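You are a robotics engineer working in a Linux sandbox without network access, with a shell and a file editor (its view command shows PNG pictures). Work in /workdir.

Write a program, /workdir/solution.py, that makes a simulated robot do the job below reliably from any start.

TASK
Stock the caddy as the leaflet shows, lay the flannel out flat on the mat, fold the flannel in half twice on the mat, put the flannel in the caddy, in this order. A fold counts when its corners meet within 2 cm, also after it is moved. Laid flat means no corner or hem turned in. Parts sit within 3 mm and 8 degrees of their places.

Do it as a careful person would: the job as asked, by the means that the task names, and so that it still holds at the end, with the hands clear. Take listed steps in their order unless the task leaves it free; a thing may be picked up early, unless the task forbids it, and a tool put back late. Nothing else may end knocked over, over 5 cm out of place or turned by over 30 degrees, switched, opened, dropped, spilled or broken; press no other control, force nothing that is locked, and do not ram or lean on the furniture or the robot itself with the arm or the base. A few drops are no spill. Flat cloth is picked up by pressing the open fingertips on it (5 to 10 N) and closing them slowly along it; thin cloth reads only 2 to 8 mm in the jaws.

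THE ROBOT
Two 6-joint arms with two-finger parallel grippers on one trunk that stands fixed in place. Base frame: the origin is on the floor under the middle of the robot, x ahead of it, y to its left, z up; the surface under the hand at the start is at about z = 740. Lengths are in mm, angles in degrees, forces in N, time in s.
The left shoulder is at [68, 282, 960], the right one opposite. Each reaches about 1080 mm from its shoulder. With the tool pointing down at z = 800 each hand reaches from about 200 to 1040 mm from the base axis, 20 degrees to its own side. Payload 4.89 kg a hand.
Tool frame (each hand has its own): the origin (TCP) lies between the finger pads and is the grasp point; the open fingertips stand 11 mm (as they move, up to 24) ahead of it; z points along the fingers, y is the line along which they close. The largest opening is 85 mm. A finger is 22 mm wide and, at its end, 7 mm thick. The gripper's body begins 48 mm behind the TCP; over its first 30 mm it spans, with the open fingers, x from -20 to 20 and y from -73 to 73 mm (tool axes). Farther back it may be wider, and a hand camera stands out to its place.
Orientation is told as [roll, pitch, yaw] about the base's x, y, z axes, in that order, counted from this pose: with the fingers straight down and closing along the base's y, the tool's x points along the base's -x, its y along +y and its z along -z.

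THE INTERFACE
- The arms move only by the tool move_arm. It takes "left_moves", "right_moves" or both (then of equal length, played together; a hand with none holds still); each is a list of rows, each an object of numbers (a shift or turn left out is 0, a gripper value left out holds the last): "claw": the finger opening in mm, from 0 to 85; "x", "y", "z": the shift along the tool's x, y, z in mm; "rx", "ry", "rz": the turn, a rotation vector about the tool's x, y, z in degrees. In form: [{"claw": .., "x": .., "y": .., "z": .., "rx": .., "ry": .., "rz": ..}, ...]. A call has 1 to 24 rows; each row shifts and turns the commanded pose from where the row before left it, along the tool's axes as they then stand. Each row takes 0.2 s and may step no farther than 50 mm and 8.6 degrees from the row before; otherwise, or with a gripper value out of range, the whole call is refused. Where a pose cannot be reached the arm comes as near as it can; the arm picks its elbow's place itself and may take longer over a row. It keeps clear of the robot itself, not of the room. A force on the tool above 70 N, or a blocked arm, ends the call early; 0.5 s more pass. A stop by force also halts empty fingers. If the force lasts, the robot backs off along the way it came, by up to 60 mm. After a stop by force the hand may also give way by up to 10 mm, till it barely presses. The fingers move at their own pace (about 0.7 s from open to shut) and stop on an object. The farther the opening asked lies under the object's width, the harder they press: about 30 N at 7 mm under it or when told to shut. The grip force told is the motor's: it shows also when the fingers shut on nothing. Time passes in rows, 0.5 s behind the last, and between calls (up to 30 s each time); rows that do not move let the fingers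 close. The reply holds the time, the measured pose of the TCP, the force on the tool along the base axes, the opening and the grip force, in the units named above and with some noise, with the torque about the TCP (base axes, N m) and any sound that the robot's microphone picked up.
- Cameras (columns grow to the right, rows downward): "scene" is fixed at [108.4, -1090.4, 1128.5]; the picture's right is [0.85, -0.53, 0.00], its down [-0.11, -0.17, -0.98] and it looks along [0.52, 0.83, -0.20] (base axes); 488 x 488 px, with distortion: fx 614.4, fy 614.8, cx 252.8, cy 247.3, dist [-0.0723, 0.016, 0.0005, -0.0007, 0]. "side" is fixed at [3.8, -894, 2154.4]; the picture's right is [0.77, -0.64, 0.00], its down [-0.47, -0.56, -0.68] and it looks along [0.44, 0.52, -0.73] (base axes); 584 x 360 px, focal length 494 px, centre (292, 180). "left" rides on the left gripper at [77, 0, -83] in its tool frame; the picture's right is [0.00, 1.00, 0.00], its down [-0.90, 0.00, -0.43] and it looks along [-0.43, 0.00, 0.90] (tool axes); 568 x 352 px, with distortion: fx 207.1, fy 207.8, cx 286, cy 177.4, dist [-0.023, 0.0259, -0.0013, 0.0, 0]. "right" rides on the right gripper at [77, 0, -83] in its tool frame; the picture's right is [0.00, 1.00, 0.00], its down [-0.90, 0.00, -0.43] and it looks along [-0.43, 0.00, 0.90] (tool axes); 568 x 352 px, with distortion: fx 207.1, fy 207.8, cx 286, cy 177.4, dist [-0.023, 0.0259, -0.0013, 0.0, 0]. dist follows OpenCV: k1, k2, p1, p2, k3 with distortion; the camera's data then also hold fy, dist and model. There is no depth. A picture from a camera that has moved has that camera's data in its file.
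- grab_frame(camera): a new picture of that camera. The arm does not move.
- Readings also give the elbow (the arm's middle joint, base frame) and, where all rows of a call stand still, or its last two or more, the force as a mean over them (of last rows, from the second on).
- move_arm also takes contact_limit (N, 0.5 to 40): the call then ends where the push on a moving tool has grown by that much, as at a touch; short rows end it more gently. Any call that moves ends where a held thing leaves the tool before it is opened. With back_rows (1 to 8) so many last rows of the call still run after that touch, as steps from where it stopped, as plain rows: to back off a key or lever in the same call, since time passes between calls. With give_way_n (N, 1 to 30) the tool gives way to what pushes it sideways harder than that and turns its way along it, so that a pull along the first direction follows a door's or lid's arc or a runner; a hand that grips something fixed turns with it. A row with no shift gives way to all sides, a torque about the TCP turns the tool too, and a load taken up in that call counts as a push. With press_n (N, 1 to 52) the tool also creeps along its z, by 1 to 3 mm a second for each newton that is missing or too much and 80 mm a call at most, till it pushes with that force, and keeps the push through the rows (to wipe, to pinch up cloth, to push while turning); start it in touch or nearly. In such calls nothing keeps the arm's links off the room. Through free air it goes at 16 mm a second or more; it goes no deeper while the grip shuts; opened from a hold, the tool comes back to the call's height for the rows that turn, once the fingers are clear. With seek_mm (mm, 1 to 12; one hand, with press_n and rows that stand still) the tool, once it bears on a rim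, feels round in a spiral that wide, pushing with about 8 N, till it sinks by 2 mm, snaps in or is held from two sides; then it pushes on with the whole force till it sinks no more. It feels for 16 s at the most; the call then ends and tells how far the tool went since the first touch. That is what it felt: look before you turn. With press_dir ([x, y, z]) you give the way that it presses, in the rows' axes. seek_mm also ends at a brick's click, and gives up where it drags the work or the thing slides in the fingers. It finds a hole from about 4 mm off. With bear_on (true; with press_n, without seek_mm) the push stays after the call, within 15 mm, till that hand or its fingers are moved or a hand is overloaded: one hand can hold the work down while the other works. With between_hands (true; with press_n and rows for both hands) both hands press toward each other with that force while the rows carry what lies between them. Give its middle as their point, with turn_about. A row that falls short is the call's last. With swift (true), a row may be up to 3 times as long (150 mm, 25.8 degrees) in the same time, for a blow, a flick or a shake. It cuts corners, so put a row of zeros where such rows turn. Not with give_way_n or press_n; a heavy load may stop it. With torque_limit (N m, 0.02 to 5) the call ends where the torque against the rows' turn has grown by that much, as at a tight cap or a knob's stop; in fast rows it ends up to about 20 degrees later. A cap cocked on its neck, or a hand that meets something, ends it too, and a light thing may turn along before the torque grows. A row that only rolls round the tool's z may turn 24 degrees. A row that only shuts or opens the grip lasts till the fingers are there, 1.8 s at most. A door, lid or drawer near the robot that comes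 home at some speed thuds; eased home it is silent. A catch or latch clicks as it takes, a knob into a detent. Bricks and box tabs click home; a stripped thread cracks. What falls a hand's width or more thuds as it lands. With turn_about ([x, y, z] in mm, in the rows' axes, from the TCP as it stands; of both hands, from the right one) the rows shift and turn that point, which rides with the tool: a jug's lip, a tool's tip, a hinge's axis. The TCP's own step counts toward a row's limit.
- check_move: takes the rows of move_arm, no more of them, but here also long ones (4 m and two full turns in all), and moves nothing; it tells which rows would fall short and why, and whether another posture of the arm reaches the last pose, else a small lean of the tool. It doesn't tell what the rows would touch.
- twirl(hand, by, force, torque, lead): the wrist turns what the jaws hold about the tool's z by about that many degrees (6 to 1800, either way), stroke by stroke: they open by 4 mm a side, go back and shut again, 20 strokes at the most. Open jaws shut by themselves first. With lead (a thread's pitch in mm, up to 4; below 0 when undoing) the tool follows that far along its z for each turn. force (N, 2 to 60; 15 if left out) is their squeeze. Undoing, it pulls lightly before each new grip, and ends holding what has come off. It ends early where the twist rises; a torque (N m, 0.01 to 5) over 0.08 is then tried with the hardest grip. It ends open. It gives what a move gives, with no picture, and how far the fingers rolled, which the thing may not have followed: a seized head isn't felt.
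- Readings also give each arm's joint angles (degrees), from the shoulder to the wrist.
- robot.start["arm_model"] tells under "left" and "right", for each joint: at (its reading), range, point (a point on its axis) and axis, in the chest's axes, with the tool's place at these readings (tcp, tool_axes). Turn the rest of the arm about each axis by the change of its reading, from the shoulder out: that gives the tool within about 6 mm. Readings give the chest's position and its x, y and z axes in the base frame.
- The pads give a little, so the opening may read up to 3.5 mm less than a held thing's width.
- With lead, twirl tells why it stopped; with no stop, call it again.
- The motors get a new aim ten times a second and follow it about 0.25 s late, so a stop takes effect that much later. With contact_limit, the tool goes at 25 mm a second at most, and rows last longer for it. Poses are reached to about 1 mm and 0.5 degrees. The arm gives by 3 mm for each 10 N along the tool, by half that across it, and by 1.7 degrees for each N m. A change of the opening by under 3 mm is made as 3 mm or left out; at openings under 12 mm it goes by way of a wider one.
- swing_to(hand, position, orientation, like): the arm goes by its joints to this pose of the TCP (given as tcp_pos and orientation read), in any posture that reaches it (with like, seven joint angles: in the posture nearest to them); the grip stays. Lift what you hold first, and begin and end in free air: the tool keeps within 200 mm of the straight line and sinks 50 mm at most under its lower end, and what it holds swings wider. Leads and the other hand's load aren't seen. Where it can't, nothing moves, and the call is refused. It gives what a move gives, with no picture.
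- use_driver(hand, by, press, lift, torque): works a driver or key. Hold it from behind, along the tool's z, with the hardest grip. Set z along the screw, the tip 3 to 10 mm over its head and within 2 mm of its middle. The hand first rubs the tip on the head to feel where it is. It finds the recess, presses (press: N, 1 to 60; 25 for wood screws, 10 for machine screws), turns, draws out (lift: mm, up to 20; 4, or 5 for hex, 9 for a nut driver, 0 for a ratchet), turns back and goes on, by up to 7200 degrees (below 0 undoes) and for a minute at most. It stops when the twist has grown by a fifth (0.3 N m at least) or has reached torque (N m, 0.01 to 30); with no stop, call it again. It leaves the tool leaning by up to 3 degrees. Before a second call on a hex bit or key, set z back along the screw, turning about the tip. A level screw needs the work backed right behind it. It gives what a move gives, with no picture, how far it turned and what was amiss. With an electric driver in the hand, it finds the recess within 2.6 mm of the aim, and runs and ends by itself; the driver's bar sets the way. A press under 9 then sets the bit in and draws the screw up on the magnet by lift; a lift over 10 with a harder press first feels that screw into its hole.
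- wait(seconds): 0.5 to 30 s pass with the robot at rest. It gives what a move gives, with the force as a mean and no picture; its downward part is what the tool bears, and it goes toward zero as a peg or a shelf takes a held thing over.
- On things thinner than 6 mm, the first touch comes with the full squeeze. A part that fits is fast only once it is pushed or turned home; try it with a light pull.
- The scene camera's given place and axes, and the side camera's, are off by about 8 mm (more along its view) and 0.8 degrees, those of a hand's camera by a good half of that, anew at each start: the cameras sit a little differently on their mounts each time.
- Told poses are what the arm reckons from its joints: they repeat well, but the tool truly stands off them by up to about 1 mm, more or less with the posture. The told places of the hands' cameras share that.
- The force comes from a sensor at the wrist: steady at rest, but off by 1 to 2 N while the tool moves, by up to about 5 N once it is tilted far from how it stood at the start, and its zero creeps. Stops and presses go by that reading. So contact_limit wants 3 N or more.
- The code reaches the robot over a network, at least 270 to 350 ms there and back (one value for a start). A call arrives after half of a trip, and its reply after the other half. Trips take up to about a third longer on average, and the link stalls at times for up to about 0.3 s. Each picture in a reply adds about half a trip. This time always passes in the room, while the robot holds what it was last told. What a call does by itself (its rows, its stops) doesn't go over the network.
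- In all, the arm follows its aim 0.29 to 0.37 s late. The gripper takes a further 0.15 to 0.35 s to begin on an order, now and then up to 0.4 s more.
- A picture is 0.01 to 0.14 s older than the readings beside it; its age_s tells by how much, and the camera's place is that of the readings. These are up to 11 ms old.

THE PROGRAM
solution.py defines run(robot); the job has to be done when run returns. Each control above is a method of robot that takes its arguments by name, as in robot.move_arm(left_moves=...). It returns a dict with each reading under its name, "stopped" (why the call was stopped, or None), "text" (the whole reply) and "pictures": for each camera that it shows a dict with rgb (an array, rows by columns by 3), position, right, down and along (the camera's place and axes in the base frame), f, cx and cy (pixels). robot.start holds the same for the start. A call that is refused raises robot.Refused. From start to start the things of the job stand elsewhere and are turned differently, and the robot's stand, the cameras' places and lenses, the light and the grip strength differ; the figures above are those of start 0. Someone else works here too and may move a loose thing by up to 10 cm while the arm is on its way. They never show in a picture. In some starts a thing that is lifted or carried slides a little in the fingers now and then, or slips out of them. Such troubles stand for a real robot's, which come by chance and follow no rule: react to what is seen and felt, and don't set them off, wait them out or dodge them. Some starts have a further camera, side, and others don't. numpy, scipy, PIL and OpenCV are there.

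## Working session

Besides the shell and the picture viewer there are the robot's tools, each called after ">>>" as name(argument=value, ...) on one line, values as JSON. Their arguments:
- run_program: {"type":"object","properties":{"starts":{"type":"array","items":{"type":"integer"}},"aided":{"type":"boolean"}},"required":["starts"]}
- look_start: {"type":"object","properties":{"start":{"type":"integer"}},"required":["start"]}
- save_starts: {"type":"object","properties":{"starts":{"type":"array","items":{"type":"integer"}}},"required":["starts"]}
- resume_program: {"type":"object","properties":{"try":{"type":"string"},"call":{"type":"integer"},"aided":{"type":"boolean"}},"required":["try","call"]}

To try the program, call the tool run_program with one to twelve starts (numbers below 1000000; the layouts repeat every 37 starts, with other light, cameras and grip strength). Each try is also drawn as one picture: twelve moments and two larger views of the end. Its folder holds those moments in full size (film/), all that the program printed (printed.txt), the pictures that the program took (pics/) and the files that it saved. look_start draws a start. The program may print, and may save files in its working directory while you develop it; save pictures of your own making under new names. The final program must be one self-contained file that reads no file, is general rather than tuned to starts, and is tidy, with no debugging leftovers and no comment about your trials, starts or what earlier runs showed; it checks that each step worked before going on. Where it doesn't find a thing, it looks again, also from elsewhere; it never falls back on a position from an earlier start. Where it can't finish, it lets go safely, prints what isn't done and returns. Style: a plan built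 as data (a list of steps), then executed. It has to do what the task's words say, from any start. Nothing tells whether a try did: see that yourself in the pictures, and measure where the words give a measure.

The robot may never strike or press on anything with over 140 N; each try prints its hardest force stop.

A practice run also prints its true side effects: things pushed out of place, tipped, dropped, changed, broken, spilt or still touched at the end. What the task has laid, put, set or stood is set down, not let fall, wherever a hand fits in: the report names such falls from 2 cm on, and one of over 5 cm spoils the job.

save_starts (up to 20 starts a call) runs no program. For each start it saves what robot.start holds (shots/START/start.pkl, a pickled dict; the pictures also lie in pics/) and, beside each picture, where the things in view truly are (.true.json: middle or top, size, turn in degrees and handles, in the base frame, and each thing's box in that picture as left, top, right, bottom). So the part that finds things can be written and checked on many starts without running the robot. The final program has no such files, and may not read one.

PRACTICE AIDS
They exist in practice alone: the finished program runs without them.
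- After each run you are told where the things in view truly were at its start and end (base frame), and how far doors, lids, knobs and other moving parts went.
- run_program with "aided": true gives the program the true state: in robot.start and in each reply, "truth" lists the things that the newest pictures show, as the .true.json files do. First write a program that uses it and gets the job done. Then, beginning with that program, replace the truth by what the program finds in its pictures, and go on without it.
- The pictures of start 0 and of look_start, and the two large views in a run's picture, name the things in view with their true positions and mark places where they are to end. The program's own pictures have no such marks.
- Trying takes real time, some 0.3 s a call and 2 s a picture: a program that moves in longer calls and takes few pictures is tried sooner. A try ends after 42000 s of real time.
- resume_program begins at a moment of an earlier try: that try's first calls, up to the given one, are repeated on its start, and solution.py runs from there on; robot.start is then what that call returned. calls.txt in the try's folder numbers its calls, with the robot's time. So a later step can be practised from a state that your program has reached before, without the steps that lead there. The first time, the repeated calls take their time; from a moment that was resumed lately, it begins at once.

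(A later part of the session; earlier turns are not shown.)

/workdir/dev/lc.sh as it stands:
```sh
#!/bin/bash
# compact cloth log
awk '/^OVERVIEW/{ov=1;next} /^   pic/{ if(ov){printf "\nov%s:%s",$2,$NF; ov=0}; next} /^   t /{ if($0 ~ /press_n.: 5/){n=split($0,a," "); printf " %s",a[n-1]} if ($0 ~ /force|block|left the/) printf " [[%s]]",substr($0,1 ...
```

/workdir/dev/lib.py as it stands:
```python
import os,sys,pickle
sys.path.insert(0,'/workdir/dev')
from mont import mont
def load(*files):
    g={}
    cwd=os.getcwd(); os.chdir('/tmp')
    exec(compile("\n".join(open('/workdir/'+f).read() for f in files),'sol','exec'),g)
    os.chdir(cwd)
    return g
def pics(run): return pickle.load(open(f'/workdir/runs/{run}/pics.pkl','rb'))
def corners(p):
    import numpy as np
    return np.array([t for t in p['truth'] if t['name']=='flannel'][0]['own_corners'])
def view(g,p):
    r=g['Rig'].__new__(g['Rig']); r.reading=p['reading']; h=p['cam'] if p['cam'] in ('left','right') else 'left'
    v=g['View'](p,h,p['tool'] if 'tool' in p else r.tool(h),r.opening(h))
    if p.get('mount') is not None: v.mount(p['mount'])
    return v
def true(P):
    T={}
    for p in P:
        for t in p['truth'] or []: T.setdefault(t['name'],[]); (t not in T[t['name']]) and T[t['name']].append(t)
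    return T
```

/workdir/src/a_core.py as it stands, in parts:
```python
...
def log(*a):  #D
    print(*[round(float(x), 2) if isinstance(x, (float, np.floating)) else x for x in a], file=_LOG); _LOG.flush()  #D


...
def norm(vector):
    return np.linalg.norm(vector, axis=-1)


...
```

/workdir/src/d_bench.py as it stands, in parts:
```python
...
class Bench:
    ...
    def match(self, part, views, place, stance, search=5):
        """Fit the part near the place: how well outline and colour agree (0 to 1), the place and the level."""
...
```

>>> run_program(starts=[0,1,3,5,6,8,9,13,14,15,18,24], aided=true)

```text
start 0: the program ran to its end; ended at 423 s after 207 calls; force stops 0; side effects: none; picture: runs/021_start0/film.png
truly, at the start (base frame, mm): red compound stick middle [948.0, -148.0, 771.0], turned -65.0 degrees; green compound stick middle [664.0, -268.0, 771.0], turned -72.0 degrees; white compound stick middle [961.0, -320.0, 771.0], turned -30.0 degrees; felt drum middle [656.0, -342.0, 754.0], turned 177.0 degrees; felt drum middle [773.0, -389.0, 754.0], turned -153.0 degrees; polish pot middle [752.0, -249.0, 764.0], turned 49.0 degrees; flannel middle [728.0, 316.0, 763.0], its own corners [[791.0, 393.0, 751.0], [718.0, 330.0, 743.0], [642.0, 215.0, 743.0], [773.0, 291.0, 744.0]], 18% lying open; mat top [783.0, 305.0, 742.0], turned -90.0 degrees; caddy top [731.0, -40.0, 746.0], turned -90.0 degrees; polishing caddy middle [763.0, -40.0, 764.0], turned -90.0 degrees
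truly, at the end (base frame, mm): red compound stick middle [948.0, -148.0, 771.0], turned -65.0 degrees; green compound stick middle [664.0, -268.0, 771.0], turned -72.0 degrees; white compound stick middle [961.0, -320.0, 771.0], turned -30.0 degrees; felt drum middle [656.0, -342.0, 754.0], turned 177.0 degrees; felt drum middle [773.0, -389.0, 754.0], turned -153.0 degrees; polish pot middle [752.0, -249.0, 764.0], turned 49.0 degrees; flannel middle [726.0, 260.0, 764.0], its own corners [[659.0, 130.0, 746.0], [663.0, 238.0, 750.0], [839.0, 300.0, 752.0], [763.0, 233.0, 764.0]], 21% lying open; mat top [783.0, 305.0, 742.0], turned -90.0 degrees; caddy top [731.0, -40.0, 746.0], turned -90.0 degrees; polishing caddy middle [763.0, -40.0, 764.0], turned -90.0 degrees

start 1: the program ran to its end; ended at 368 s after 185 calls; force stops 0; side effects: none; picture: runs/021_start1/film.png
truly, at the start (base frame, mm): red compound stick middle [997.0, -211.0, 771.0], turned 40.0 degrees; green compound stick middle [843.0, -218.0, 771.0], turned 55.0 degrees; white compound stick middle [751.0, -326.0, 771.0], turned 105.0 degrees; felt drum middle [999.0, -302.0, 754.0], turned 20.0 degrees; felt drum middle [736.0, -191.0, 754.0], turned 3.0 degrees; polish pot middle [859.0, -400.0, 764.0], turned 156.0 degrees; flannel middle [847.0, 331.0, 765.0], its own corners [[851.0, 435.0, 763.0], [825.0, 343.0, 743.0], [818.0, 210.0, 743.0], [904.0, 341.0, 743.0]], 18% lying open; mat top [833.0, 305.0, 742.0], turned -90.0 degrees; caddy top [781.0, -40.0, 746.0], turned -90.0 degrees
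truly, at the end (base frame, mm): red compound stick middle [997.0, -211.0, 771.0], turned 40.0 degrees; green compound stick middle [843.0, -218.0, 771.0], turned 55.0 degrees; white compound stick middle [751.0, -326.0, 771.0], turned 105.0 degrees; felt drum middle [999.0, -302.0, 754.0], turned 20.0 degrees; felt drum middle [736.0, -191.0, 754.0], turned 3.0 degrees; polish pot middle [859.0, -400.0, 764.0], turned 156.0 degrees; flannel middle [814.0, 272.0, 747.0], its own corners [[664.0, 433.0, 743.0], [689.0, 123.0, 749.0], [944.0, 116.0, 744.0], [951.0, 379.0, 743.0]], 79% lying open; mat top [833.0, 305.0, 742.0], turned -90.0 degrees; caddy top [781.0, -40.0, 746.0], turned -90.0 degrees; polishing caddy middle [813.0, -40.0, 764.0], turned -90.0 degrees

start 3: the program ran to its end; ended at 340 s after 192 calls; force stops 0; side effects: none; picture: runs/021_start3/film.png
truly, at the start (base frame, mm): red compound stick middle [770.0, -435.0, 771.0], turned 160.0 degrees; green compound stick middle [851.0, -343.0, 771.0], turned 53.0 degrees; white compound stick middle [952.0, -244.0, 771.0], turned 60.0 degrees; felt drum middle [963.0, -360.0, 754.0], turned 2.0 degrees; felt drum middle [755.0, -335.0, 754.0], turned 123.0 degrees; polish pot middle [648.0, -392.0, 764.0], turned 54.0 degrees; flannel middle [764.0, 173.0, 764.0], its own corners [[806.0, 266.0, 753.0], [748.0, 191.0, 743.0], [727.0, 62.0, 743.0], [804.0, 160.0, 743.0]], 18% lying open; mat top [783.0, 205.0, 742.0], turned -90.0 degrees; caddy top [731.0, -140.0, 746.0], turned -90.0 degrees; polishing caddy middle [763.0, -140.0, 764.0], turned -90.0 degrees
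truly, at the end (base frame, mm): red compound stick middle [770.0, -435.0, 771.0], turned 160.0 degrees; green compound stick middle [851.0, -343.0, 771.0], turned 53.0 degrees; white compound stick middle [952.0, -244.0, 771.0], turned 60.0 degrees; felt drum middle [963.0, -360.0, 754.0], turned 2.0 degrees; felt drum middle [755.0, -335.0, 754.0], turned 123.0 degrees; polish pot middle [648.0, -392.0, 764.0], turned 54.0 degrees; flannel middle [735.0, 136.0, 748.0], its own corners [[910.0, 268.0, 743.0], [604.0, 284.0, 750.0], [571.0, -1.0, 741.0], [827.0, 51.0, 758.0]], 76% lying open; mat top [783.0, 205.0, 742.0], turned -90.0 degrees; caddy top [731.0, -140.0, 746.0], turned -90.0 degrees; polishing caddy middle [763.0, -140.0, 764.0], turned -90.0 degrees

start 5: the program ran to its end; ended at 348 s after 174 calls; force stops 0; side effects: none; picture: runs/021_start5/film.png
truly, at the start (base frame, mm): red compound stick middle [929.0, -338.0, 771.0], turned -156.0 degrees; green compound stick middle [868.0, -216.0, 771.0], turned -56.0 degrees; white compound stick middle [985.0, -230.0, 771.0], turned -13.0 degrees; felt drum middle [805.0, -299.0, 754.0], turned -82.0 degrees; felt drum middle [948.0, -98.0, 754.0], turned -110.0 degrees; polish pot middle [752.0, -233.0, 764.0], turned -27.0 degrees; flannel middle [751.0, 295.0, 764.0], its own corners [[819.0, 372.0, 752.0], [745.0, 318.0, 743.0], [708.0, 209.0, 743.0], [783.0, 252.0, 743.0]], 16% lying open; caddy top [731.0, -40.0, 746.0], turned -90.0 degrees; polishing caddy middle [763.0, -40.0, 764.0], turned -90.0 degrees
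truly, at the end (base frame, mm): red compound stick middle [929.0, -338.0, 771.0], turned -156.0 degrees; green compound stick middle [868.0, -216.0, 771.0], turned -56.0 degrees; white compound stick middle [985.0, -230.0, 771.0], turned -13.0 degrees; felt drum middle [805.0, -299.0, 754.0], turned -82.0 degrees; felt drum middle [948.0, -98.0, 754.0], turned -110.0 degrees; polish pot middle [752.0, -233.0, 764.0], turned -27.0 degrees; flannel middle [761.0, 250.0, 744.0], its own corners [[608.0, 402.0, 748.0], [903.0, 395.0, 753.0], [911.0, 90.0, 741.0], [624.0, 129.0, 743.0]], 91% lying open; mat top [783.0, 305.0, 742.0], turned -90.0 degrees; caddy top [731.0, -40.0, 746.0], turned -90.0 degrees; polishing caddy middle [763.0, -40.0, 764.0], turned -90.0 degrees

start 6: the program ran to its end; ended at 457 s after 214 calls; force stops 0; side effects: none; picture: runs/021_start6/film.png
truly, at the start (base frame, mm): red compound stick middle [867.0, -217.0, 771.0], turned -71.0 degrees; green compound stick middle [675.0, -168.0, 771.0], turned -54.0 degrees; white compound stick middle [928.0, -167.0, 771.0], turned 116.0 degrees; felt drum middle [931.0, -240.0, 754.0], turned 169.0 degrees; felt drum middle [990.0, -59.0, 754.0], turned 0.0 degrees; polish pot middle [747.0, -213.0, 764.0], turned 51.0 degrees; flannel middle [797.0, 307.0, 764.0], its own corners [[807.0, 415.0, 753.0], [780.0, 316.0, 743.0], [777.0, 184.0, 743.0], [844.0, 325.0, 744.0]], 18% lying open; mat top [783.0, 355.0, 742.0], turned -90.0 degrees; caddy top [731.0, 10.0, 746.0], turned -90.0 degrees
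truly, at the end (base frame, mm): red compound stick middle [867.0, -217.0, 771.0], turned -71.0 degrees; green compound stick middle [675.0, -168.0, 771.0], turned -54.0 degrees; white compound stick middle [928.0, -167.0, 771.0], turned 116.0 degrees; felt drum middle [931.0, -240.0, 754.0], turned 169.0 degrees; felt drum middle [990.0, -59.0, 754.0], turned 0.0 degrees; polish pot middle [747.0, -213.0, 764.0], turned 51.0 degrees; flannel middle [761.0, 288.0, 746.0], its own corners [[910.0, 434.0, 755.0], [611.0, 432.0, 743.0], [611.0, 203.0, 743.0], [911.0, 172.0, 749.0]], 77% lying open; mat top [783.0, 355.0, 742.0], turned -90.0 degrees; caddy top [731.0, 10.0, 746.0], turned -90.0 degrees; polishing caddy middle [763.0, 10.0, 764.0], turned -90.0 degrees

start 8: the program ran to its end; ended at 375 s after 176 calls; force stops 0; side effects: none; picture: runs/021_start8/film.png
truly, at the start (base frame, mm): red compound stick middle [827.0, -92.0, 771.0], turned -80.0 degrees; green compound stick middle [737.0, -181.0, 771.0], turned -111.0 degrees; white compound stick middle [885.0, -123.0, 771.0], turned 94.0 degrees; felt drum middle [794.0, -160.0, 754.0], turned 139.0 degrees; felt drum middle [881.0, -254.0, 754.0], turned 50.0 degrees; polish pot middle [786.0, -233.0, 764.0], turned -90.0 degrees; flannel middle [879.0, 391.0, 764.0], its own corners [[884.0, 495.0, 754.0], [864.0, 398.0, 743.0], [881.0, 261.0, 743.0], [936.0, 411.0, 743.0]], 18% lying open; mat top [833.0, 405.0, 742.0], turned -90.0 degrees; caddy top [781.0, 60.0, 746.0], turned -90.0 degrees; polishing caddy middle [813.0, 60.0, 764.0], turned -90.0 degrees
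truly, at the end (base frame, mm): red compound stick middle [827.0, -92.0, 771.0], turned -80.0 degrees; green compound stick middle [737.0, -181.0, 771.0], turned -111.0 degrees; white compound stick middle [885.0, -123.0, 771.0], turned 94.0 degrees; felt drum middle [794.0, -160.0, 754.0], turned 139.0 degrees; felt drum middle [881.0, -254.0, 754.0], turned 50.0 degrees; polish pot middle [786.0, -233.0, 764.0], turned -90.0 degrees; flannel middle [827.0, 423.0, 749.0], its own corners [[917.0, 512.0, 743.0], [930.0, 232.0, 758.0], [929.0, 525.0, 749.0], [638.0, 521.0, 747.0]], 46% lying open; mat top [833.0, 405.0, 742.0], turned -90.0 degrees; caddy top [782.0, 56.0, 746.0], turned -91.0 degrees; polishing caddy middle [814.0, 56.0, 764.0], turned -91.0 degrees

start 9: the program ran to its end; ended at 319 s after 159 calls; force stops 0; side effects: none; picture: runs/021_start9/film.png
truly, at the start (base frame, mm): red compound stick middle [921.0, -438.0, 771.0], turned -146.0 degrees; green compound stick middle [688.0, -306.0, 771.0], turned 128.0 degrees; white compound stick middle [955.0, -204.0, 771.0], turned 38.0 degrees; felt drum middle [917.0, -354.0, 754.0], turned 142.0 degrees; felt drum middle [679.0, -389.0, 754.0], turned 121.0 degrees; polish pot middle [836.0, -314.0, 764.0], turned 171.0 degrees; flannel middle [820.0, 276.0, 765.0], its own corners [[840.0, 364.0, 758.0], [801.0, 284.0, 743.0], [810.0, 167.0, 743.0], [872.0, 275.0, 750.0]], 16% lying open; mat top [783.0, 205.0, 742.0], turned -90.0 degrees; caddy top [731.0, -140.0, 746.0], turned -90.0 degrees
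truly, at the end (base frame, mm): red compound stick middle [921.0, -438.0, 771.0], turned -146.0 degrees; green compound stick middle [688.0, -306.0, 771.0], turned 128.0 degrees; white compound stick middle [955.0, -204.0, 771.0], turned 38.0 degrees; felt drum middle [917.0, -354.0, 754.0], turned 142.0 degrees; felt drum middle [679.0, -389.0, 754.0], turned 121.0 degrees; polish pot middle [836.0, -314.0, 764.0], turned 171.0 degrees; flannel middle [732.0, 118.0, 758.0], its own corners [[642.0, 67.0, 750.0], [716.0, 121.0, 743.0], [794.0, 270.0, 746.0], [668.0, 100.0, 748.0]], 24% lying open; mat top [783.0, 205.0, 742.0], turned -90.0 degrees; caddy top [731.0, -141.0, 746.0], turned -90.0 degrees; polishing caddy middle [763.0, -141.0, 764.0], turned -90.0 degrees

start 13: the program ran to its end; ended at 330 s after 169 calls; force stops 0; side effects: none; picture: runs/021_start13/film.png
truly, at the start (base frame, mm): red compound stick middle [728.0, -344.0, 771.0], turned 120.0 degrees; green compound stick middle [821.0, -240.0, 771.0], turned -169.0 degrees; white compound stick middle [813.0, -306.0, 771.0], turned -45.0 degrees; felt drum middle [750.0, -292.0, 754.0], turned -152.0 degrees; felt drum middle [724.0, -241.0, 754.0], turned 147.0 degrees; polish pot middle [895.0, -310.0, 764.0], turned 167.0 degrees; flannel middle [843.0, 294.0, 766.0], its own corners [[904.0, 370.0, 755.0], [834.0, 307.0, 743.0], [782.0, 199.0, 743.0], [887.0, 265.0, 743.0]], 17% lying open; mat top [833.0, 255.0, 742.0], turned -90.0 degrees; caddy top [781.0, -90.0, 746.0], turned -90.0 degrees; polishing caddy middle [813.0, -90.0, 764.0], turned -90.0 degrees
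truly, at the end (base frame, mm): red compound stick middle [728.0, -344.0, 771.0], turned 120.0 degrees; green compound stick middle [821.0, -240.0, 771.0], turned -169.0 degrees; white compound stick middle [813.0, -306.0, 771.0], turned -45.0 degrees; felt drum middle [750.0, -292.0, 754.0], turned -152.0 degrees; felt drum middle [724.0, -241.0, 754.0], turned 147.0 degrees; polish pot middle [895.0, -310.0, 764.0], turned 167.0 degrees; flannel middle [801.0, 217.0, 747.0], its own corners [[648.0, 70.0, 755.0], [932.0, 70.0, 755.0], [960.0, 365.0, 743.0], [757.0, 352.0, 746.0]], 78% lying open; mat top [833.0, 255.0, 742.0], turned -90.0 degrees; caddy top [781.0, -90.0, 746.0], turned -90.0 degrees; polishing caddy middle [813.0, -90.0, 764.0], turned -90.0 degrees

start 14: the program ran to its end; ended at 305 s after 144 calls; force stops 0; side effects: none; picture: runs/021_start14/film.png
truly, at the start (base frame, mm): red compound stick middle [765.0, -190.0, 771.0], turned 119.0 degrees; green compound stick middle [936.0, -215.0, 771.0], turned 173.0 degrees; white compound stick middle [850.0, -142.0, 771.0], turned -179.0 degrees; felt drum middle [709.0, -111.0, 754.0], turned -52.0 degrees; felt drum middle [964.0, 49.0, 754.0], turned -66.0 degrees; polish pot middle [636.0, -166.0, 764.0], turned -57.0 degrees; flannel middle [760.0, 459.0, 763.0], its own corners [[814.0, 535.0, 763.0], [750.0, 480.0, 743.0], [666.0, 360.0, 743.0], [806.0, 437.0, 743.0]], 19% lying open; mat top [783.0, 405.0, 742.0], turned -90.0 degrees; caddy top [731.0, 60.0, 746.0], turned -90.0 degrees; polishing caddy middle [763.0, 60.0, 764.0], turned -90.0 degrees
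truly, at the end (base frame, mm): red compound stick middle [765.0, -190.0, 771.0], turned 119.0 degrees; green compound stick middle [936.0, -215.0, 771.0], turned 173.0 degrees; white compound stick middle [850.0, -142.0, 771.0], turned -179.0 degrees; felt drum middle [709.0, -111.0, 754.0], turned -52.0 degrees; felt drum middle [964.0, 49.0, 754.0], turned -66.0 degrees; polish pot middle [636.0, -166.0, 764.0], turned -57.0 degrees; flannel middle [729.0, 361.0, 756.0], its own corners [[696.0, 287.0, 743.0], [621.0, 265.0, 743.0], [728.0, 308.0, 746.0], [812.0, 453.0, 749.0]], 28% lying open; mat top [783.0, 405.0, 742.0], turned -90.0 degrees; caddy top [751.0, 75.0, 746.0], turned -90.0 degrees; polishing caddy middle [783.0, 75.0, 764.0], turned -90.0 degrees

start 15: the program ran to its end; ended at 439 s after 217 calls; force stops 0; side effects: none; picture: runs/021_start15/film.png
truly, at the start (base frame, mm): red compound stick middle [814.0, -165.0, 771.0], turned 153.0 degrees; green compound stick middle [1021.0, -131.0, 771.0], turned -4.0 degrees; white compound stick middle [1009.0, -59.0, 771.0], turned 36.0 degrees; felt drum middle [827.0, -92.0, 754.0], turned -61.0 degrees; felt drum middle [858.0, -247.0, 754.0], turned 47.0 degrees; polish pot middle [734.0, -122.0, 764.0], turned 22.0 degrees; flannel middle [831.0, 416.0, 765.0], its own corners [[840.0, 521.0, 755.0], [807.0, 426.0, 743.0], [813.0, 313.0, 743.0], [891.0, 420.0, 746.0]], 17% lying open; mat top [833.0, 405.0, 742.0], turned -90.0 degrees; caddy top [781.0, 60.0, 746.0], turned -90.0 degrees; polishing caddy middle [813.0, 60.0, 764.0], turned -90.0 degrees
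truly, at the end (base frame, mm): red compound stick middle [814.0, -165.0, 771.0], turned 153.0 degrees; green compound stick middle [1021.0, -131.0, 771.0], turned -4.0 degrees; white compound stick middle [1009.0, -59.0, 771.0], turned 36.0 degrees; felt drum middle [827.0, -92.0, 754.0], turned -61.0 degrees; felt drum middle [858.0, -247.0, 754.0], turned 47.0 degrees; polish pot middle [734.0, -122.0, 764.0], turned 22.0 degrees; flannel middle [816.0, 369.0, 748.0], its own corners [[671.0, 212.0, 763.0], [688.0, 508.0, 752.0], [959.0, 496.0, 749.0], [941.0, 228.0, 761.0]], 79% lying open; mat top [833.0, 405.0, 742.0], turned -90.0 degrees; caddy top [781.0, 60.0, 746.0], turned -90.0 degrees; polishing caddy middle [813.0, 60.0, 764.0], turned -90.0 degrees

start 18: the program ran to its end; ended at 345 s after 174 calls; force stops 0; side effects: none; picture: runs/021_start18/film.png
truly, at the start (base frame, mm): red compound stick middle [763.0, -241.0, 771.0], turned -103.0 degrees; green compound stick middle [708.0, -303.0, 771.0], turned 13.0 degrees; white compound stick middle [628.0, -296.0, 771.0], turned -71.0 degrees; felt drum middle [993.0, -384.0, 754.0], turned 86.0 degrees; felt drum middle [848.0, -303.0, 754.0], turned -101.0 degrees; polish pot middle [972.0, -188.0, 764.0], turned 96.0 degrees; flannel middle [813.0, 308.0, 763.0], its own corners [[884.0, 381.0, 751.0], [803.0, 327.0, 743.0], [726.0, 231.0, 743.0], [853.0, 276.0, 743.0]], 18% lying open; mat top [783.0, 255.0, 742.0], turned -90.0 degrees; caddy top [731.0, -90.0, 746.0], turned -90.0 degrees; polishing caddy middle [763.0, -90.0, 764.0], turned -90.0 degrees
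truly, at the end (base frame, mm): red compound stick middle [763.0, -241.0, 771.0], turned -103.0 degrees; green compound stick middle [708.0, -303.0, 771.0], turned 13.0 degrees; white compound stick middle [628.0, -296.0, 771.0], turned -71.0 degrees; felt drum middle [993.0, -384.0, 754.0], turned 86.0 degrees; felt drum middle [848.0, -303.0, 754.0], turned -101.0 degrees; polish pot middle [972.0, -188.0, 764.0], turned 96.0 degrees; flannel middle [758.0, 218.0, 746.0], its own corners [[897.0, 71.0, 743.0], [625.0, 65.0, 754.0], [601.0, 370.0, 747.0], [893.0, 347.0, 743.0]], 88% lying open; mat top [783.0, 255.0, 742.0], turned -90.0 degrees; caddy top [731.0, -90.0, 746.0], turned -90.0 degrees; polishing caddy middle [763.0, -90.0, 764.0], turned -90.0 degrees

start 24: the program ran to its end; ended at 305 s after 150 calls; force stops 0; side effects: none; picture: runs/021_start24/film.png
truly, at the start (base frame, mm): red compound stick middle [857.0, -243.0, 771.0], turned 178.0 degrees; green compound stick middle [985.0, -216.0, 771.0], turned -163.0 degrees; white compound stick middle [995.0, -71.0, 771.0], turned 4.0 degrees; felt drum middle [766.0, -332.0, 754.0], turned -168.0 degrees; felt drum middle [796.0, -154.0, 754.0], turned -103.0 degrees; polish pot middle [683.0, -181.0, 764.0], turned 125.0 degrees; flannel middle [881.0, 305.0, 766.0], its own corners [[908.0, 401.0, 755.0], [866.0, 321.0, 743.0], [844.0, 182.0, 743.0], [934.0, 304.0, 743.0]], 18% lying open; mat top [833.0, 355.0, 742.0], turned -90.0 degrees; caddy top [781.0, 10.0, 746.0], turned -90.0 degrees; polishing caddy middle [813.0, 10.0, 764.0], turned -90.0 degrees
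truly, at the end (base frame, mm): red compound stick middle [857.0, -243.0, 771.0], turned 178.0 degrees; green compound stick middle [985.0, -216.0, 771.0], turned -163.0 degrees; white compound stick middle [995.0, -71.0, 771.0], turned 4.0 degrees; felt drum middle [766.0, -332.0, 754.0], turned -168.0 degrees; felt drum middle [796.0, -154.0, 754.0], turned -103.0 degrees; polish pot middle [683.0, -181.0, 764.0], turned 125.0 degrees; flannel middle [811.0, 320.0, 745.0], its own corners [[662.0, 470.0, 743.0], [706.0, 313.0, 756.0], [965.0, 186.0, 767.0], [966.0, 456.0, 751.0]], 79% lying open; mat top [833.0, 355.0, 742.0], turned -90.0 degrees; caddy top [781.0, 8.0, 746.0], turned -90.0 degrees; polishing caddy middle [813.0, 8.0, 764.0], turned -90.0 degrees
```

```bash
cd /workdir; cut -c1-900 runs/020_start1/log.txt; for s in 0 1 3 5 6 8 9 13 14 15 18 24; do echo -n "== $s $(grep VARIANT runs/021_start$s/log.txt | cut -c9-)"; dev/lc.sh 021_start$s 170 | sed 's/MISHAP run.*//; s/spread:[0-9]* < //; s/< follow.*//'; done
```

```text
calibration 1 [0, 0, 0, 0, 0, 0, 0, 0, 0, 0, 0, 0, 831.4643269681391, 303.7782325728117, -0.13887292517053487]
CHECK {'stopped': None, 'text': 'every row is in reach', 'every row is in reach': '', 'truth': [{'name': 'red compound stick', 'centre': [997.0, -211.0, 771.0], 'size': [20.0, 30.0, 62.0], 'yaw': 40.0, 'tilt': 0, 'foot_top_z': [740.0, 802.0]}, {'name': 'green compound stick', 'centre': [843.0, -218.0, 771.0], 'size': [20.0, 30.0, 62.0], 'yaw': 55.0, 'tilt': 0, 'foot_top_z': [740.0, 802.0]}, {'name': 'white compound stick', 'centre': [751.0, -326.0, 771.0], 'size': [20.0, 30.0, 62.0], 'yaw': 105.0, 'tilt': 0, 'foot_top_z': [740.0, 802.0]}, {'name': 'felt drum', 'centre': [999.0, -302.0, 754.0], 'size': [26.0, 25.0, 28.0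], 'yaw': 20.0, 'tilt': 0, 'foot_top_z': [740.0, 768.0]}, {'name': 'felt drum', 'centre': [736.0, -191.0, 754.0], 'size': [26.0, 25.0, 28.0], 'yaw': 3.0, 'tilt': 0, 'foot_top_z': [740.0, 768.0]}, {'name': 'polish pot', 'centre': [859.0, -400.0, 764.0], 'size': [36.0, 36.0, 
CHECK {'stopped': None, 'text': 'left hand would fall short: row 1, 2 (row 1: joint 3 at its end (1 is at the shoulder); short by 495.0 mm and 0.0 degrees; no clear posture reaches the last pose from here)', 'left hand would fall short': 'row 1, 2 (row 1: joint 3 at its end (1 is at the shoulder); short by 495.0 mm and 0.0 degrees; no clear posture reaches the last pose from here)', 'truth': [{'name': 'red compound stick', 'centre': [997.0, -211.0, 771.0], 'size': [20.0, 30.0, 62.0], 'yaw': 40.0, 'tilt': 0, 'foot_top_z': [740.0, 802.0]}, {'name': 'green compound stick', 'centre': [843.0, -218.0, 771.0], 'size': [20.0, 30.0, 62.0], 'yaw': 55.0, 'tilt': 0, 'foot_top_z': [740.0, 802.0]}, {'name': 'white compound stick', 'centre': [751.0, -326.0, 771.0], 'size': [20.0, 30.0, 62.0], 'yaw': 105.0, 'tilt': 0, 'foot_top_z': [740.0, 802.0]}, {'name': 'felt drum', 'centre': [999.0, -302.0, 754.0],
   t 111.4 w 39 n 10   L [ 809.3  288.  1082.9   -0.4    0.9   -0.1] F[-0.2  0.4 -0.4] o85.2 g0.1 R [ 599.9 -121.1  949.7    0.    -0.4   19.7] F[0.2 0.3 0.2] o1.9 g8.3
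   ASTRAY left [ 2.9 -0.8 -4.1 -0.4  0.9 -0.1] ["left joints allow a turn about the tool's z of: [170.0, -170.0]"]
OVERVIEW
   pic 0 left [[601, -121, 962], [563, -60, 667], [669, 174, 753], [611, 41, 734]] 962.0 0.35
FLAT? 0.18 [106.4 164.   58.1 137.8] 32.43
   t 116.8 w 30 n 20   R [628.5  -4.3 901.2   0.7   1.8  41. ] F[ -5.7 -15.9  -2.2] o49.9 g0.1 L [726.6  57.8 922.7  -1.   -2.1 117.4] F[ 6.7 16.5  2.1] o50.5 g0.1
   ASTRAY right [ -3.3 -22.3  59.4   0.7   1.8  -4.5] ['left hand out of reach, approached as far as the arm can: row 16 (row 16: the arm would meet the other arm; short by 4.0 mm and 1.0 degrees)']
   ASTRAY left [ 13.9  39.1  80.9  -1.   -2.1 -18.1] ['left hand out of reach, approached as far as the arm can: row 16 (row 16: the arm would meet the other arm; short by 4.0 mm and 1.0 degrees)']
SHORT fell short
MISHAP run:1605 < fold:1521 < take_hem:1313 < take:1298 < go:1267

   pic 1 scene [[728, 53, 5], [549, 154, 1], [561, -100, 16], [665, -184, 1]] 43.0 0.45
== 0 {'shake': 'ap', 'edge': 1, 'wipe': 0}
ov14:0.18 Pl o4.0 tail0 tail299 Pl o6.1 tail0 tail238 Pl o4.3 tail0 tail281 Pl o4.7 tail0 tail302 MISHAP open_up:1459
ov55:0.32 Pl o4.0 tail0 tail401 Pl o4.3 tail0 tail374 Pr o4.0 st380 lay0
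ov79:0.56 Pl o1.1 span249 [[ t 406.7 w 47 n 21 stopped in row 21 (left hand): the held thing left the tool; the commanded pose is now the measure]] SHORT stopped in row 2
ov82:0.21 

== 1 {'shake': 'pa', 'edge': 1, 'wipe': 2.0}
ov14:0.18 Pl o4.7 tail0 tail302 Pl o2.5 tail0 tail419 Pr o2.5 st427 lay0
ov38:0.42
ov39:0.39 Pl o0.0 LOST MISHAP open_up:1479 < take:1308 < carry:1274
ov42:0.25 Pl o2.5 tail0 tail392 Pr o3.1 st419 lay0
ov56:0.45
ov57:0.45 Pl o5.9 span245 st242 st241 lay0
ov68:0.79 

== 3 {'shake': 'a', 'edge': 0, 'wipe': 0}
ov14:0.18 Pl o2.8 tail0 tail331 Pr o2.8 st367 lay0
ov25:0.47 Pl o2.0 span264 st282 st282 lay0
ov34:0.76 Pr o2.8 Pl o1.6 st280 st278 lay0
ov45:0.86 Pr o3.6 Pl o2.4 st250 st257 lay0
ov56:0.82 Pr o2.8 Pl o2.0 st231 st231 lay0
ov67:0.76 

== 5 {'shake': 'p', 'edge': 1, 'wipe': 0}
ov14:0.16 Pl o5.5 tail0 tail288 Pl o8.1 tail0 tail343 Pr o2.2 st364 lay0
ov32:0.43 Pl o2.2 span247 st265 st264 lay0
ov41:0.66 Pr o5.2 Pl o3.7 st288 st295 lay0
ov52:0.7 Pr o1.9 Pl o2.2 st259 st256 lay0
ov63:0.91 

== 6 {'shake': 't', 'edge': 1, 'wipe': 0}
ov14:0.18 Pl o6.0 tail0 tail300 Pl o3.9 tail0 tail260 Pl o6.0 tail0 tail366 Pr o2.8 st393 lay0
ov39:0.45 Pl o3.2 span249 st253 st251 lay0
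ov47:0.45 Pl o2.8 tail0 tail404 Pl o7.1 tail0 tail328 Pr o3.2 st334 lay0
ov65:0.5 Pl o2.3 span225 st236 st234 lay0
ov73:0.77 

== 8 {'shake': 'ap', 'edge': 1, 'wipe': 0}
ov14:0.18 Pl o2.8 tail0 tail323 Pl o2.8 tail0 tail273 Pl o5.3 tail0 tail312 Pl o3.2 tail0 tail383 Pr o2.1 st411 lay0
ov58:0.45 Pl o5.3 span268 st272 st270 lay0
ov69:0.46 

== 9 {'shake': 'ap', 'edge': 0, 'wipe': 4.0}
ov14:0.16 Pl o2.9 tail0 tail330 Pr o3.1 st366 lay0
ov28:0.28
ov29:0.27 SHORT fell short MISHAP open_up:1479 < take:1298 < go:1267
ov30:0.19 Pl o2.9 tail0 tail413 Pr o1.9 st429 lay0
ov44:0.46
ov45:0.46 Pl o3.1 span273 st277 [[ t 303.9 w 14 n 3 stopped in row 3 (left hand): the held thing left the tool; the commanded pose is now the measured ]] SHORT stopped in
ov55:0.24 

== 13 {'shake': 'pa', 'edge': 0, 'wipe': 0}
ov14:0.17 Pl o6.4 tail0 tail327 Pr o2.3 st344 lay0
ov28:0.56 Pl o4.8 span260 st264 st264 lay0
ov40:0.71 Pr o3.2 Pl o2.1 st305 st305 lay0
ov54:0.76 Pr o3.9 Pl o3.9 st255 st255 lay0
ov68:0.78 

== 14 {'shake': 'a', 'edge': 1, 'wipe': 0}
ov14:0.19 Pl o6.7 tail0 tail327 Pr o9.6 st340 lay0
ov25:0.41 Pl o1.5 span265 st297 st302 lay0
ov33:0.69 Pr o2.2 Pl o4.4 st256 st255 lay0
ov44:0.93 Pr o4.4 Pl o30.7 LOST MISHAP draw_over_edge:1413 
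ov49:0.28 

== 15 {'shake': 'pa', 'edge': 0, 'wipe': 0}
ov14:0.17 Pl o4.4 tail0 tail359 Pr o4.0 st373 lay0
ov28:0.43 Pl o2.0 span271 st268 st266 lay0
ov40:0.51 Pl o2.4 tail0 tail398 Pl o4.8 tail0 tail317 Pl o2.0 tail0 tail342 Pr o2.4 st347 lay0
ov74:0.43 Pl o7.6 span263 st267 st266 lay0
ov86:0.79 

== 18 {'shake': 'a', 'edge': 1, 'wipe': 1.0}
ov14:0.18 Pl o3.6 tail0 tail308 Pl o1.5 tail0 tail424 Pr o2.0 st425 lay0
ov32:0.49
ov33:0.49 Pl o8.4 span262 st259 st259 lay0
ov42:0.47 Pl o4.1 tail0 tail402 Pr o8.0 st423 lay0
ov53:0.47
ov54:0.47 Pl o5.2 span260 st264 st261 lay0
ov63:0.88 

== 24 {'shake': 'pt', 'edge': 1, 'wipe': 0}
ov14:0.18 Pl o3.2 tail0 tail268 Pl o5.1 tail0 tail422 Pl o3.5 tail0 tail336 Pr o9.9 st365 lay0
ov48:0.5 Pl o2.9 span220 st231 st229 lay0
ov59:0.79 
```

```bash
cd /workdir/dev && python ovs.py 9 230 0.44 021_start0 021_start1 021_start3 021_start5 021_start6 021_start8 021_start9 021_start13 021_start14 021_start15 021_start18 021_start24
```

```text
(no output)
```

View /workdir/v/a.png

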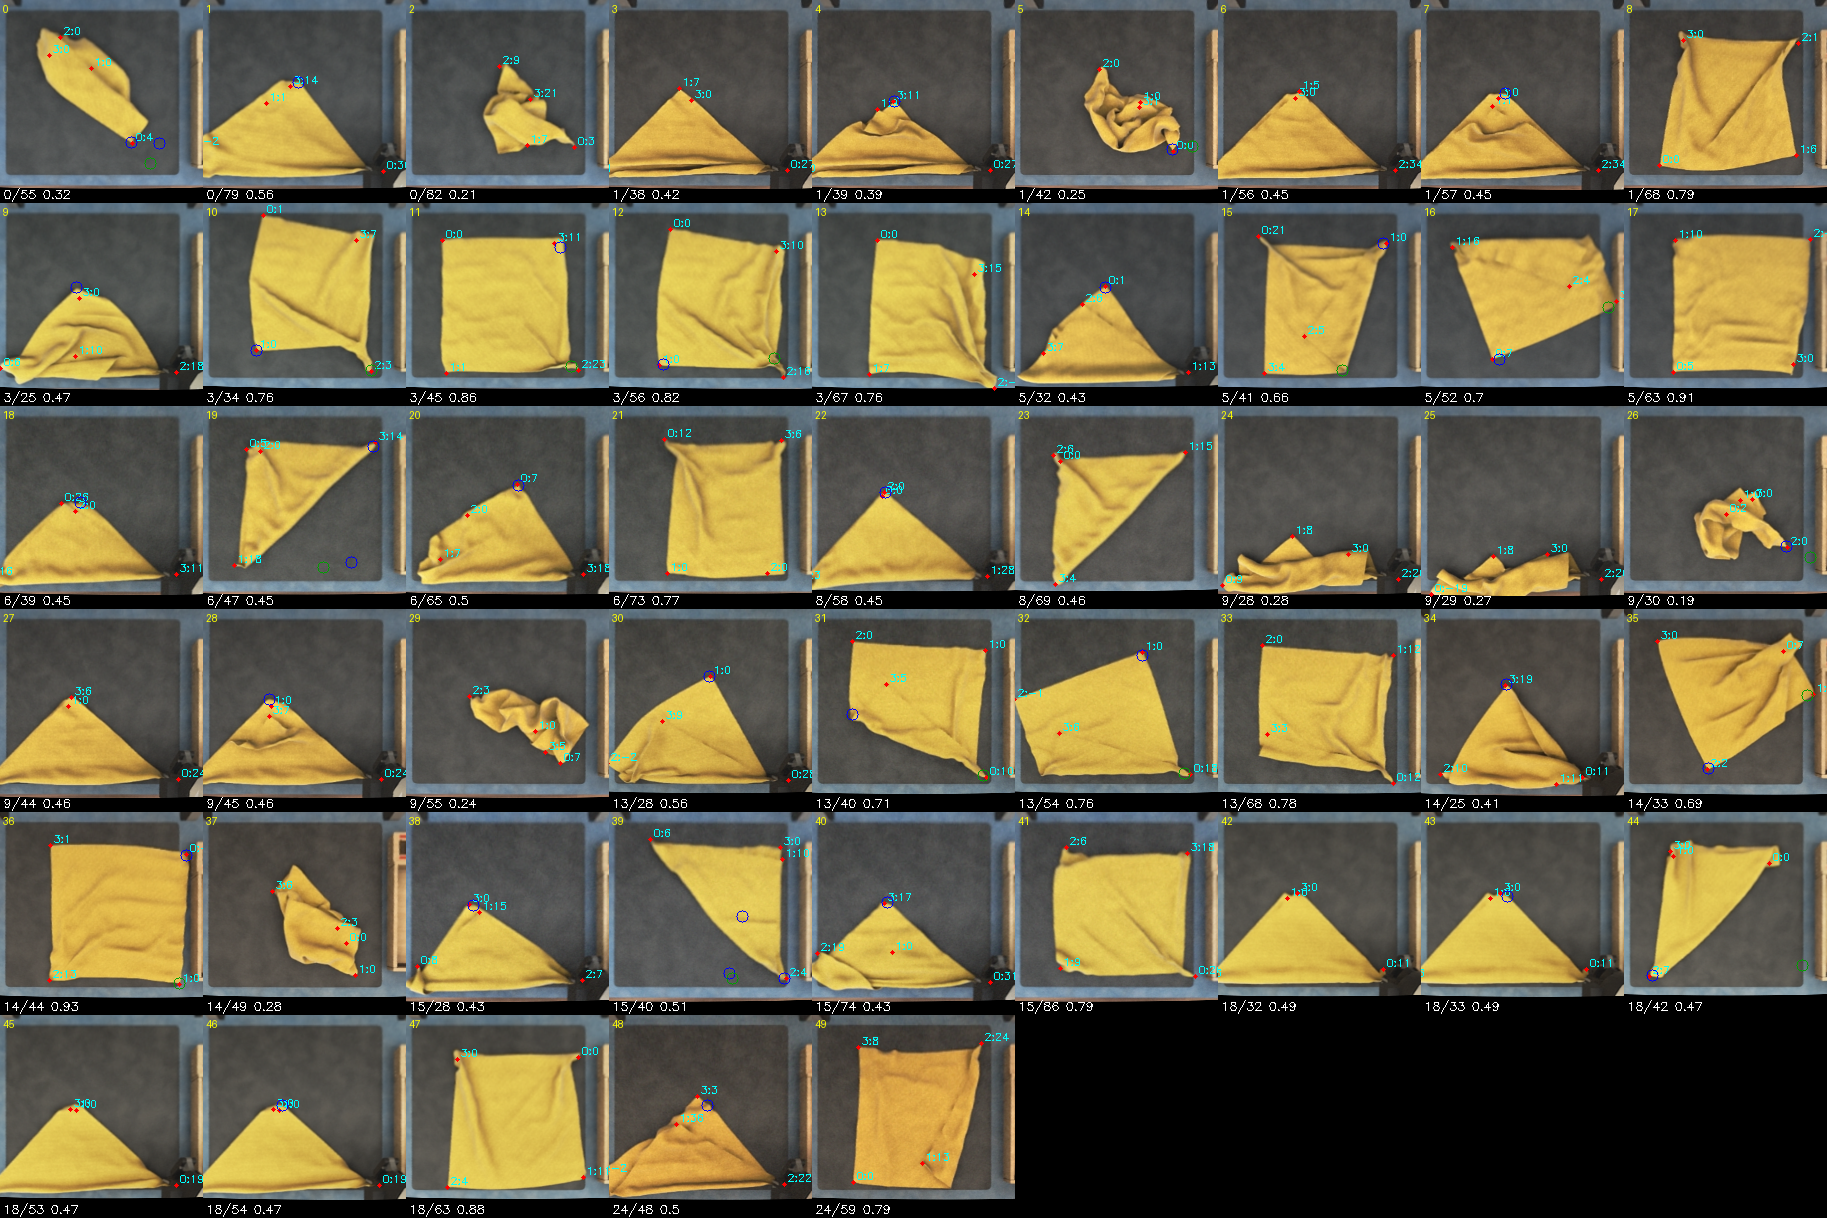

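```bash
cd /workdir && cat > dev/sh.py <<'EOF'
import re,sys,numpy as np
for r in sys.argv[1:]:
    L=open(f'/workdir/runs/{r}/log.txt').read().split('\n'); out=[]; cur=None
    for k,l in enumerate(L):
        m=re.match(r'   pic (\d+) scene (\[\[.*\]\])',l)
        if m:
            c=np.array(eval(m.group(2))); top=c[:,2].max()
            s=[np.linalg.norm(c[i]-c[(i+1)%4]) for i in range(4)]
            if L[k+1].startswith('SHAKE') :
                out.append(f"{m.group(1)}:{int(c[:,2].min()-742)}/{int(min(s))} {L[k+1][6]}")
            elif not L[k+1].startswith('   pic'): out.append(f"{m.group(1)}:{int(c[:,2].min()-742)}/{int(min(s))} |")
    print(r[9:],' '.join(out))
EOF
python dev/sh.py 021_start{0,1,3,5,6,8,9,13,14,15,18,24}; grep -A7 "SHAKE" runs/021_start13/log.txt | sed -n 17,34p | cut -c1-200
```

```text
0 17:111/121 a 20:105/97 p 23:104/92 | 27:195/87 a 30:173/47 p 33:163/47 | 37:111/119 a 40:115/119 p 43:110/121 | 47:171/44 a 50:168/43 p 53:166/41 | 58:28/142 a 61:23/143 p 64:23/143 | 68:71/88 a 71:69/87 p 74:71/94 | 83:4/102 |
1 17:131/92 p 20:125/73 a 23:120/74 | 27:34/141 p 30:36/149 a 33:35/145 | 45:63/131 p 48:57/134 a 51:59/136 | 60:60/222 p 63:56/222 a 66:56/222 | 69:1/255 |
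3 17:106/100 a 20:104/105 | 28:76/202 a 31:77/204 | 39:37/243 a 42:39/253 | 50:77/249 a 53:77/254 | 61:49/210 a 64:48/210 | 68:-1/232 |
5 17:110/89 p 20:105/90 | 24:127/139 p 27:114/124 | 35:54/125 p 38:50/138 | 46:91/92 p 49:92/102 | 57:26/266 p 60:24/263 | 64:-1/273 |
6 17:108/98 t 20:107/96 | 24:154/134 t 27:150/114 | 31:85/136 t 34:83/135 | 42:83/246 t 45:79/247 | 50:46/130 t 53:50/144 | 57:63/86 t 60:67/81 | 68:82/191 t 71:78/190 | 74:1/229 |
8 17:105/118 a 20:102/89 p 23:100/89 | 27:109/74 a 30:107/61 p 33:108/66 | 37:133/56 a 40:134/49 p 43:131/44 | 47:63/120 a 50:60/124 p 53:61/128 | 61:85/254 a 64:80/258 p 67:79/261 | 70:1/279 |
9 17:106/105 a 20:101/94 p 23:93/107 | 33:62/149 a 36:59/140 p 39:58/144 | 48:64/206 a 51:63/201 p 54:60/203 | 56:1/42 |
13 17:95/106 p 20:93/80 a 23:93/80 | 31:40/124 p 34:41/126 a 37:41/128 | 45:88/162 p 48:87/160 a 51:86/161 | 59:48/134 p 62:47/243 a 65:46/245 | 69:1/203 |
14 17:72/104 a 20:71/106 | 28:77/110 a 31:76/116 | 38:52/270 a 41:52/270 | 50:1/78 |
15 17:91/151 p 20:91/141 a 23:89/138 | 31:55/271 p 34:53/273 a 37:51/273 | 43:41/146 p 46:32/159 a 49:34/160 | 53:109/101 p 56:106/122 a 59:106/121 | 63:103/110 p 66:98/115 a 69:99/115 | 77:77/253 p 80:77/253 a 83:74/253 | 87:7/268 |
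18 17:117/145 a 20:107/116 | 24:26/197 a 27:23/153 | 36:60/225 a 39:57/222 | 45:47/152 a 48:42/136 | 57:57/276 a 60:55/274 | 64:1/272 |
24 17:165/55 p 20:164/55 t 23:163/55 | 27:18/153 p 30:18/146 t 33:19/143 | 37:87/125 p 40:76/100 t 43:77/116 | 51:40/147 p 54:38/192 t 57:37/175 | 60:1/163 |
   pic 32 scene [[657, 167, 1080], [946, 173, 1084], [894, 158, 784], [825, 262, 886]] 1105.0 0.13
   pic 33 scene [[657, 167, 1080], [946, 173, 1084], [896, 139, 786], [817, 170, 883]] 1105.0 0.15
   pic 34 scene [[657, 167, 1080], [946, 173, 1084], [905, 214, 783], [824, 202, 880]] 1105.0 0.13
SHAKE a
   t 162.5 w 60 n 13 {'swift': True}  L [ 930.7  186.6 1092.4   15.4   -4.   -44.9] F[-3.9  0.7 -0.3] o2.3 g23.8 R [ 666.   176.2 1092.8   21.6   21.2   44.6] F[ 2.9 -0.3 -0.5] o2.3 g23.9
   pic 35 scene [[657, 167, 1079], [945, 174, 1085], [904, 223, 784], [822, 201, 879]] 1105.0 0.13
   pic 36 scene [[657, 167, 1079], [945, 174, 1085], [903, 203, 782], [821, 193, 879]] 1105.0 0.12
   pic 37 scene [[657, 167, 1079], [945, 174, 1085], [905, 212, 783], [821, 200, 879]] 1105.0 0.13
   t 167.7 w 18 n 3   L [ 924.2  188.9 1092.3   15.4   -4.   -44.8] F[-0.5  0.9 -0.2] o2.3 g24.2 R [ 664.6  177.7 1091.6   21.4   21.    44.7] F[ 0.6 -0.6 -0.5] o2.3 g23.5
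   t 169.3 w 15 n 3   L [ 931.3  188.4 1092.3   15.2   -4.1  -44.8] F[-3.3  1.   0.1] o2.3 g23.7 R [ 666.1  177.4 1091.5   21.5   21.1   44.6] F[ 2.2 -0.7 -0.4] o2.3 g23.7
STRETCH 264.06 [0.0, 2.2]
--
SHAKE p
   t 222.2 w 76 n 15 {'swift': True}  L [ 775.7  390.9 1092.3    0.1    0.1  -45. ] F[-0.6 -1.3  0.6] o2.1 g24.1 R [ 766.6   80.  1089.8   21.1   14.7   44.6] F[-0.6  1.5  0. ] o3.2 g24.2
   pic 46 scene [[763, 74, 1075], [805, 139, 829], [749, 438, 885], [801, 350, 1008]] 1096.0 0.13
   pic 47 scene [[763, 74, 1075], [756, 135, 831], [761, 440, 885], [812, 351, 1009]] 1096.0 0.17
   pic 48 scene [[763, 74, 1075], [790, 137, 829], [759, 442, 885], [809, 351, 1008]] 1096.0 0.13
SHAKE a
```

```bash
cd /workdir && sed -n 56,68p runs/007_start1/log.txt | cut -c1-260; sed -n 46,56p runs/007_start1/calls.txt; sed -n 40,70p dev/exp6.py; head -5 runs/011_start1/log.txt | cut -c1-250; ls -la --time-style=full-iso runs/020_start1/log.txt runs/021_start{9,24,6}/log.txt solution.py | awk '{print $7,$9}'
```

```text
   t 98.2 w 20 n 11   R [ 726.2  125.8 1105.8    7.8    6.1   49.9] F[ 0.3  2.4 -1. ] o1.9 g8.7 L [ 728.6  383.3 1101.3   -0.5   -0.5  -49.8] F[ 0.2 -2.5 -0.1] o2.5 g29.9
   t 100.0 w 10 n 3   R [ 835.5  126.2 1088.    21.    14.9   50.3] F[ 0.2  9.4 -1.6] o2.5 g9.8 L [ 843.   397.6 1085.8   -0.6   -0.9  -49.8] F[ 0.4 -9.6  1. ] o2.5 g30.0
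   ASTRAY left [ 842.6  401.  1090.     0.     0.   -50. ] ["left joints allow a turn about the tool's z of: [110.0, -230.0]", "right joints allow a turn about the tool's z of: [190.0, -150.0]"]
   pic 20 scene [[832, 123, 1090], [851, 388, 1061], [848, 380, 771], [874, 110, 807]] 1104.0 0.1
   t 104.6 w 28 n 16   R [667.5 131.1 770.5   0.1   0.3  50.2] F[-0.6 10.7 -0.3] o2.5 g10.7 L [667.6 405.5 769.3   0.5  -0.1 -50. ] F[ 2.1 -9.7  1.8] o2.5 g30.0
   pic 21 left [[667, 132, 781], [675, 396, 745], [939, 440, 752], [945, 131, 746]] 781.0 0.9
   pic 22 right [[667, 132, 781], [675, 396, 745], [939, 440, 752], [945, 131, 746]] 781.0 0.9
   t 109.0 w 23 n 1   L [666.6 404.1 769.9   0.5  -0.5 -49.9] F[ 0.1  0.2 -0.5] o40.3 g0.0 R [666.9 133.5 771.7   0.    0.6  50.4] F[ 0.3  0.2 -0.2] o40.0 g0.1
   t 110.4 w 9 n 2   L [648.2 428.1 828.2   0.4   0.5 -50.4] F[ 0.1  0.3 -0.5] o40.3 g0.1 R [648.  107.7 848.8   0.2   0.2  49.9] F[ 0.3  0.7 -0.6] o40.0 g0.2
   ASTRAY left [647. 421. 829.   0.   0. -50.] ["left joints allow a turn about the tool's z of: [110.0, -240.0]", "right joints allow a turn about the tool's z of: [190.0, -150.0]"]
   t 113.9 w 9 n 8   L [ 825.2  305.3 1080.6   -0.4    0.1    0.1] F[-0.3  0.4 -1.2] o84.9 g0.1
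   pic 23 left [[631, 133, 741], [650, 427, 769], [936, 442, 752], [943, 132, 746]] 769.0 0.98
46 98.2 s move_arm
47 100.0 s move_arm
48 100.3 s grab_frame
49 104.6 s move_arm
50 104.9 s grab_frame
51 105.4 s grab_frame
52 109.0 s move_arm
53 110.4 s move_arm
54 113.9 s move_arm
55 114.2 s grab_frame
    log("HELD", name, rig.opening(hand))
    if rig.opening(hand) > 0.6:
        rig.robot.wait(seconds=hold)
        rig.look(hand)
        rig.move({hand: [shifted(q, at_height(-3 * inward, 5))]}, step=25)
    rig.grip({hand: [30]})
    rig.move({hand: [shifted(q, 50 * UP)]}, claw={hand: 85} if 0 else None)
    return truth_of(rig, hand)


def job(rig):
    rig.mounts["left"] = np.array([7.46, 2.62, -0.79, 0.47, -0.32, 0.49])
    rig.grip({"left": [40], "right": [40]})
    rig.move({"left": [shifted(rig.aim["left"], (-20, 20, 60))], "right": [shifted(rig.aim["right"], (-20, -20, 80))]})
    rig.move({"right": [pose((560, -200, 950))]})
    nr, nl, fr, fl = named(truth_of(rig))
    X, Y = np.eye(2)
    nr, nl, fr, fl = named(trial(rig, "a", nr + 9 * X, X, Y, -4, 30, 0, steps=(26, 18, 10)))
    nr, nl, fr, fl = named(trial(rig, "b", 0.6 * nr + 0.4 * fr, X, Y, -4, 20, 0))
    nr, nl, fr, fl = named(trial(rig, "c", 0.3 * nr + 0.7 * fr, X, Y, -4, 42, 0, steps=(34, 22, 10)))
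    nr, nl, fr, fl = named(trial(rig, "d", 0.6 * nl + 0.4 * fl, X, -Y, 5, 45, 0))
    nr, nl, fr, fl = named(trial(rig, "e", 0.3 * nl + 0.7 * fl, X, -Y, -4, 28, 0, force=4.0))
    rig.move({"left": [pose((790, 290, 1000))]}, claw={"left": 85})
    rig.look("left")
   t 110.3 w 38 n 1   L [666.7 403.8 769.8   0.5  -0.5 -49.9] F[-0.2  0.6 -0.9] o40.3 g0.1 R [667.1 133.6 771.7   0.    0.6  50.4] F[0.  0.2 0.2] o40.0 g0.1
   t 111.7 w 8 n 2   L [647.8 427.8 828.3   0.4   0.5 -50.4] F[-0.2  0.3 -0.7] o40.3 g0.0 R [648.  108.4 849.1   0.2   0.2  49.9] F[0.5 1.  0. ] o40.0 g0.1
   t 114.0 w 7 n 7   R [ 599.6 -102.7  949.7    0.1   -0.2   -0.3] F[ 0.6 -0.1  0.2] o40.0 g0.1
   pic 0 left [[631, 133, 741], [649, 428, 768], [936, 442, 752], [943, 132, 746]] 768.0 0.98
   pic 1 left [[631, 133, 741], [649, 428, 768], [936, 442, 752], [943, 132, 746]] 768.0 0.98
13:23:06.772432720 runs/020_start1/log.txt
14:06:16.880541967 runs/021_start24/log.txt
14:26:58.132594320 runs/021_start6/log.txt
14:06:17.800542005 runs/021_start9/log.txt
13:02:11.754855397 solution.py
```

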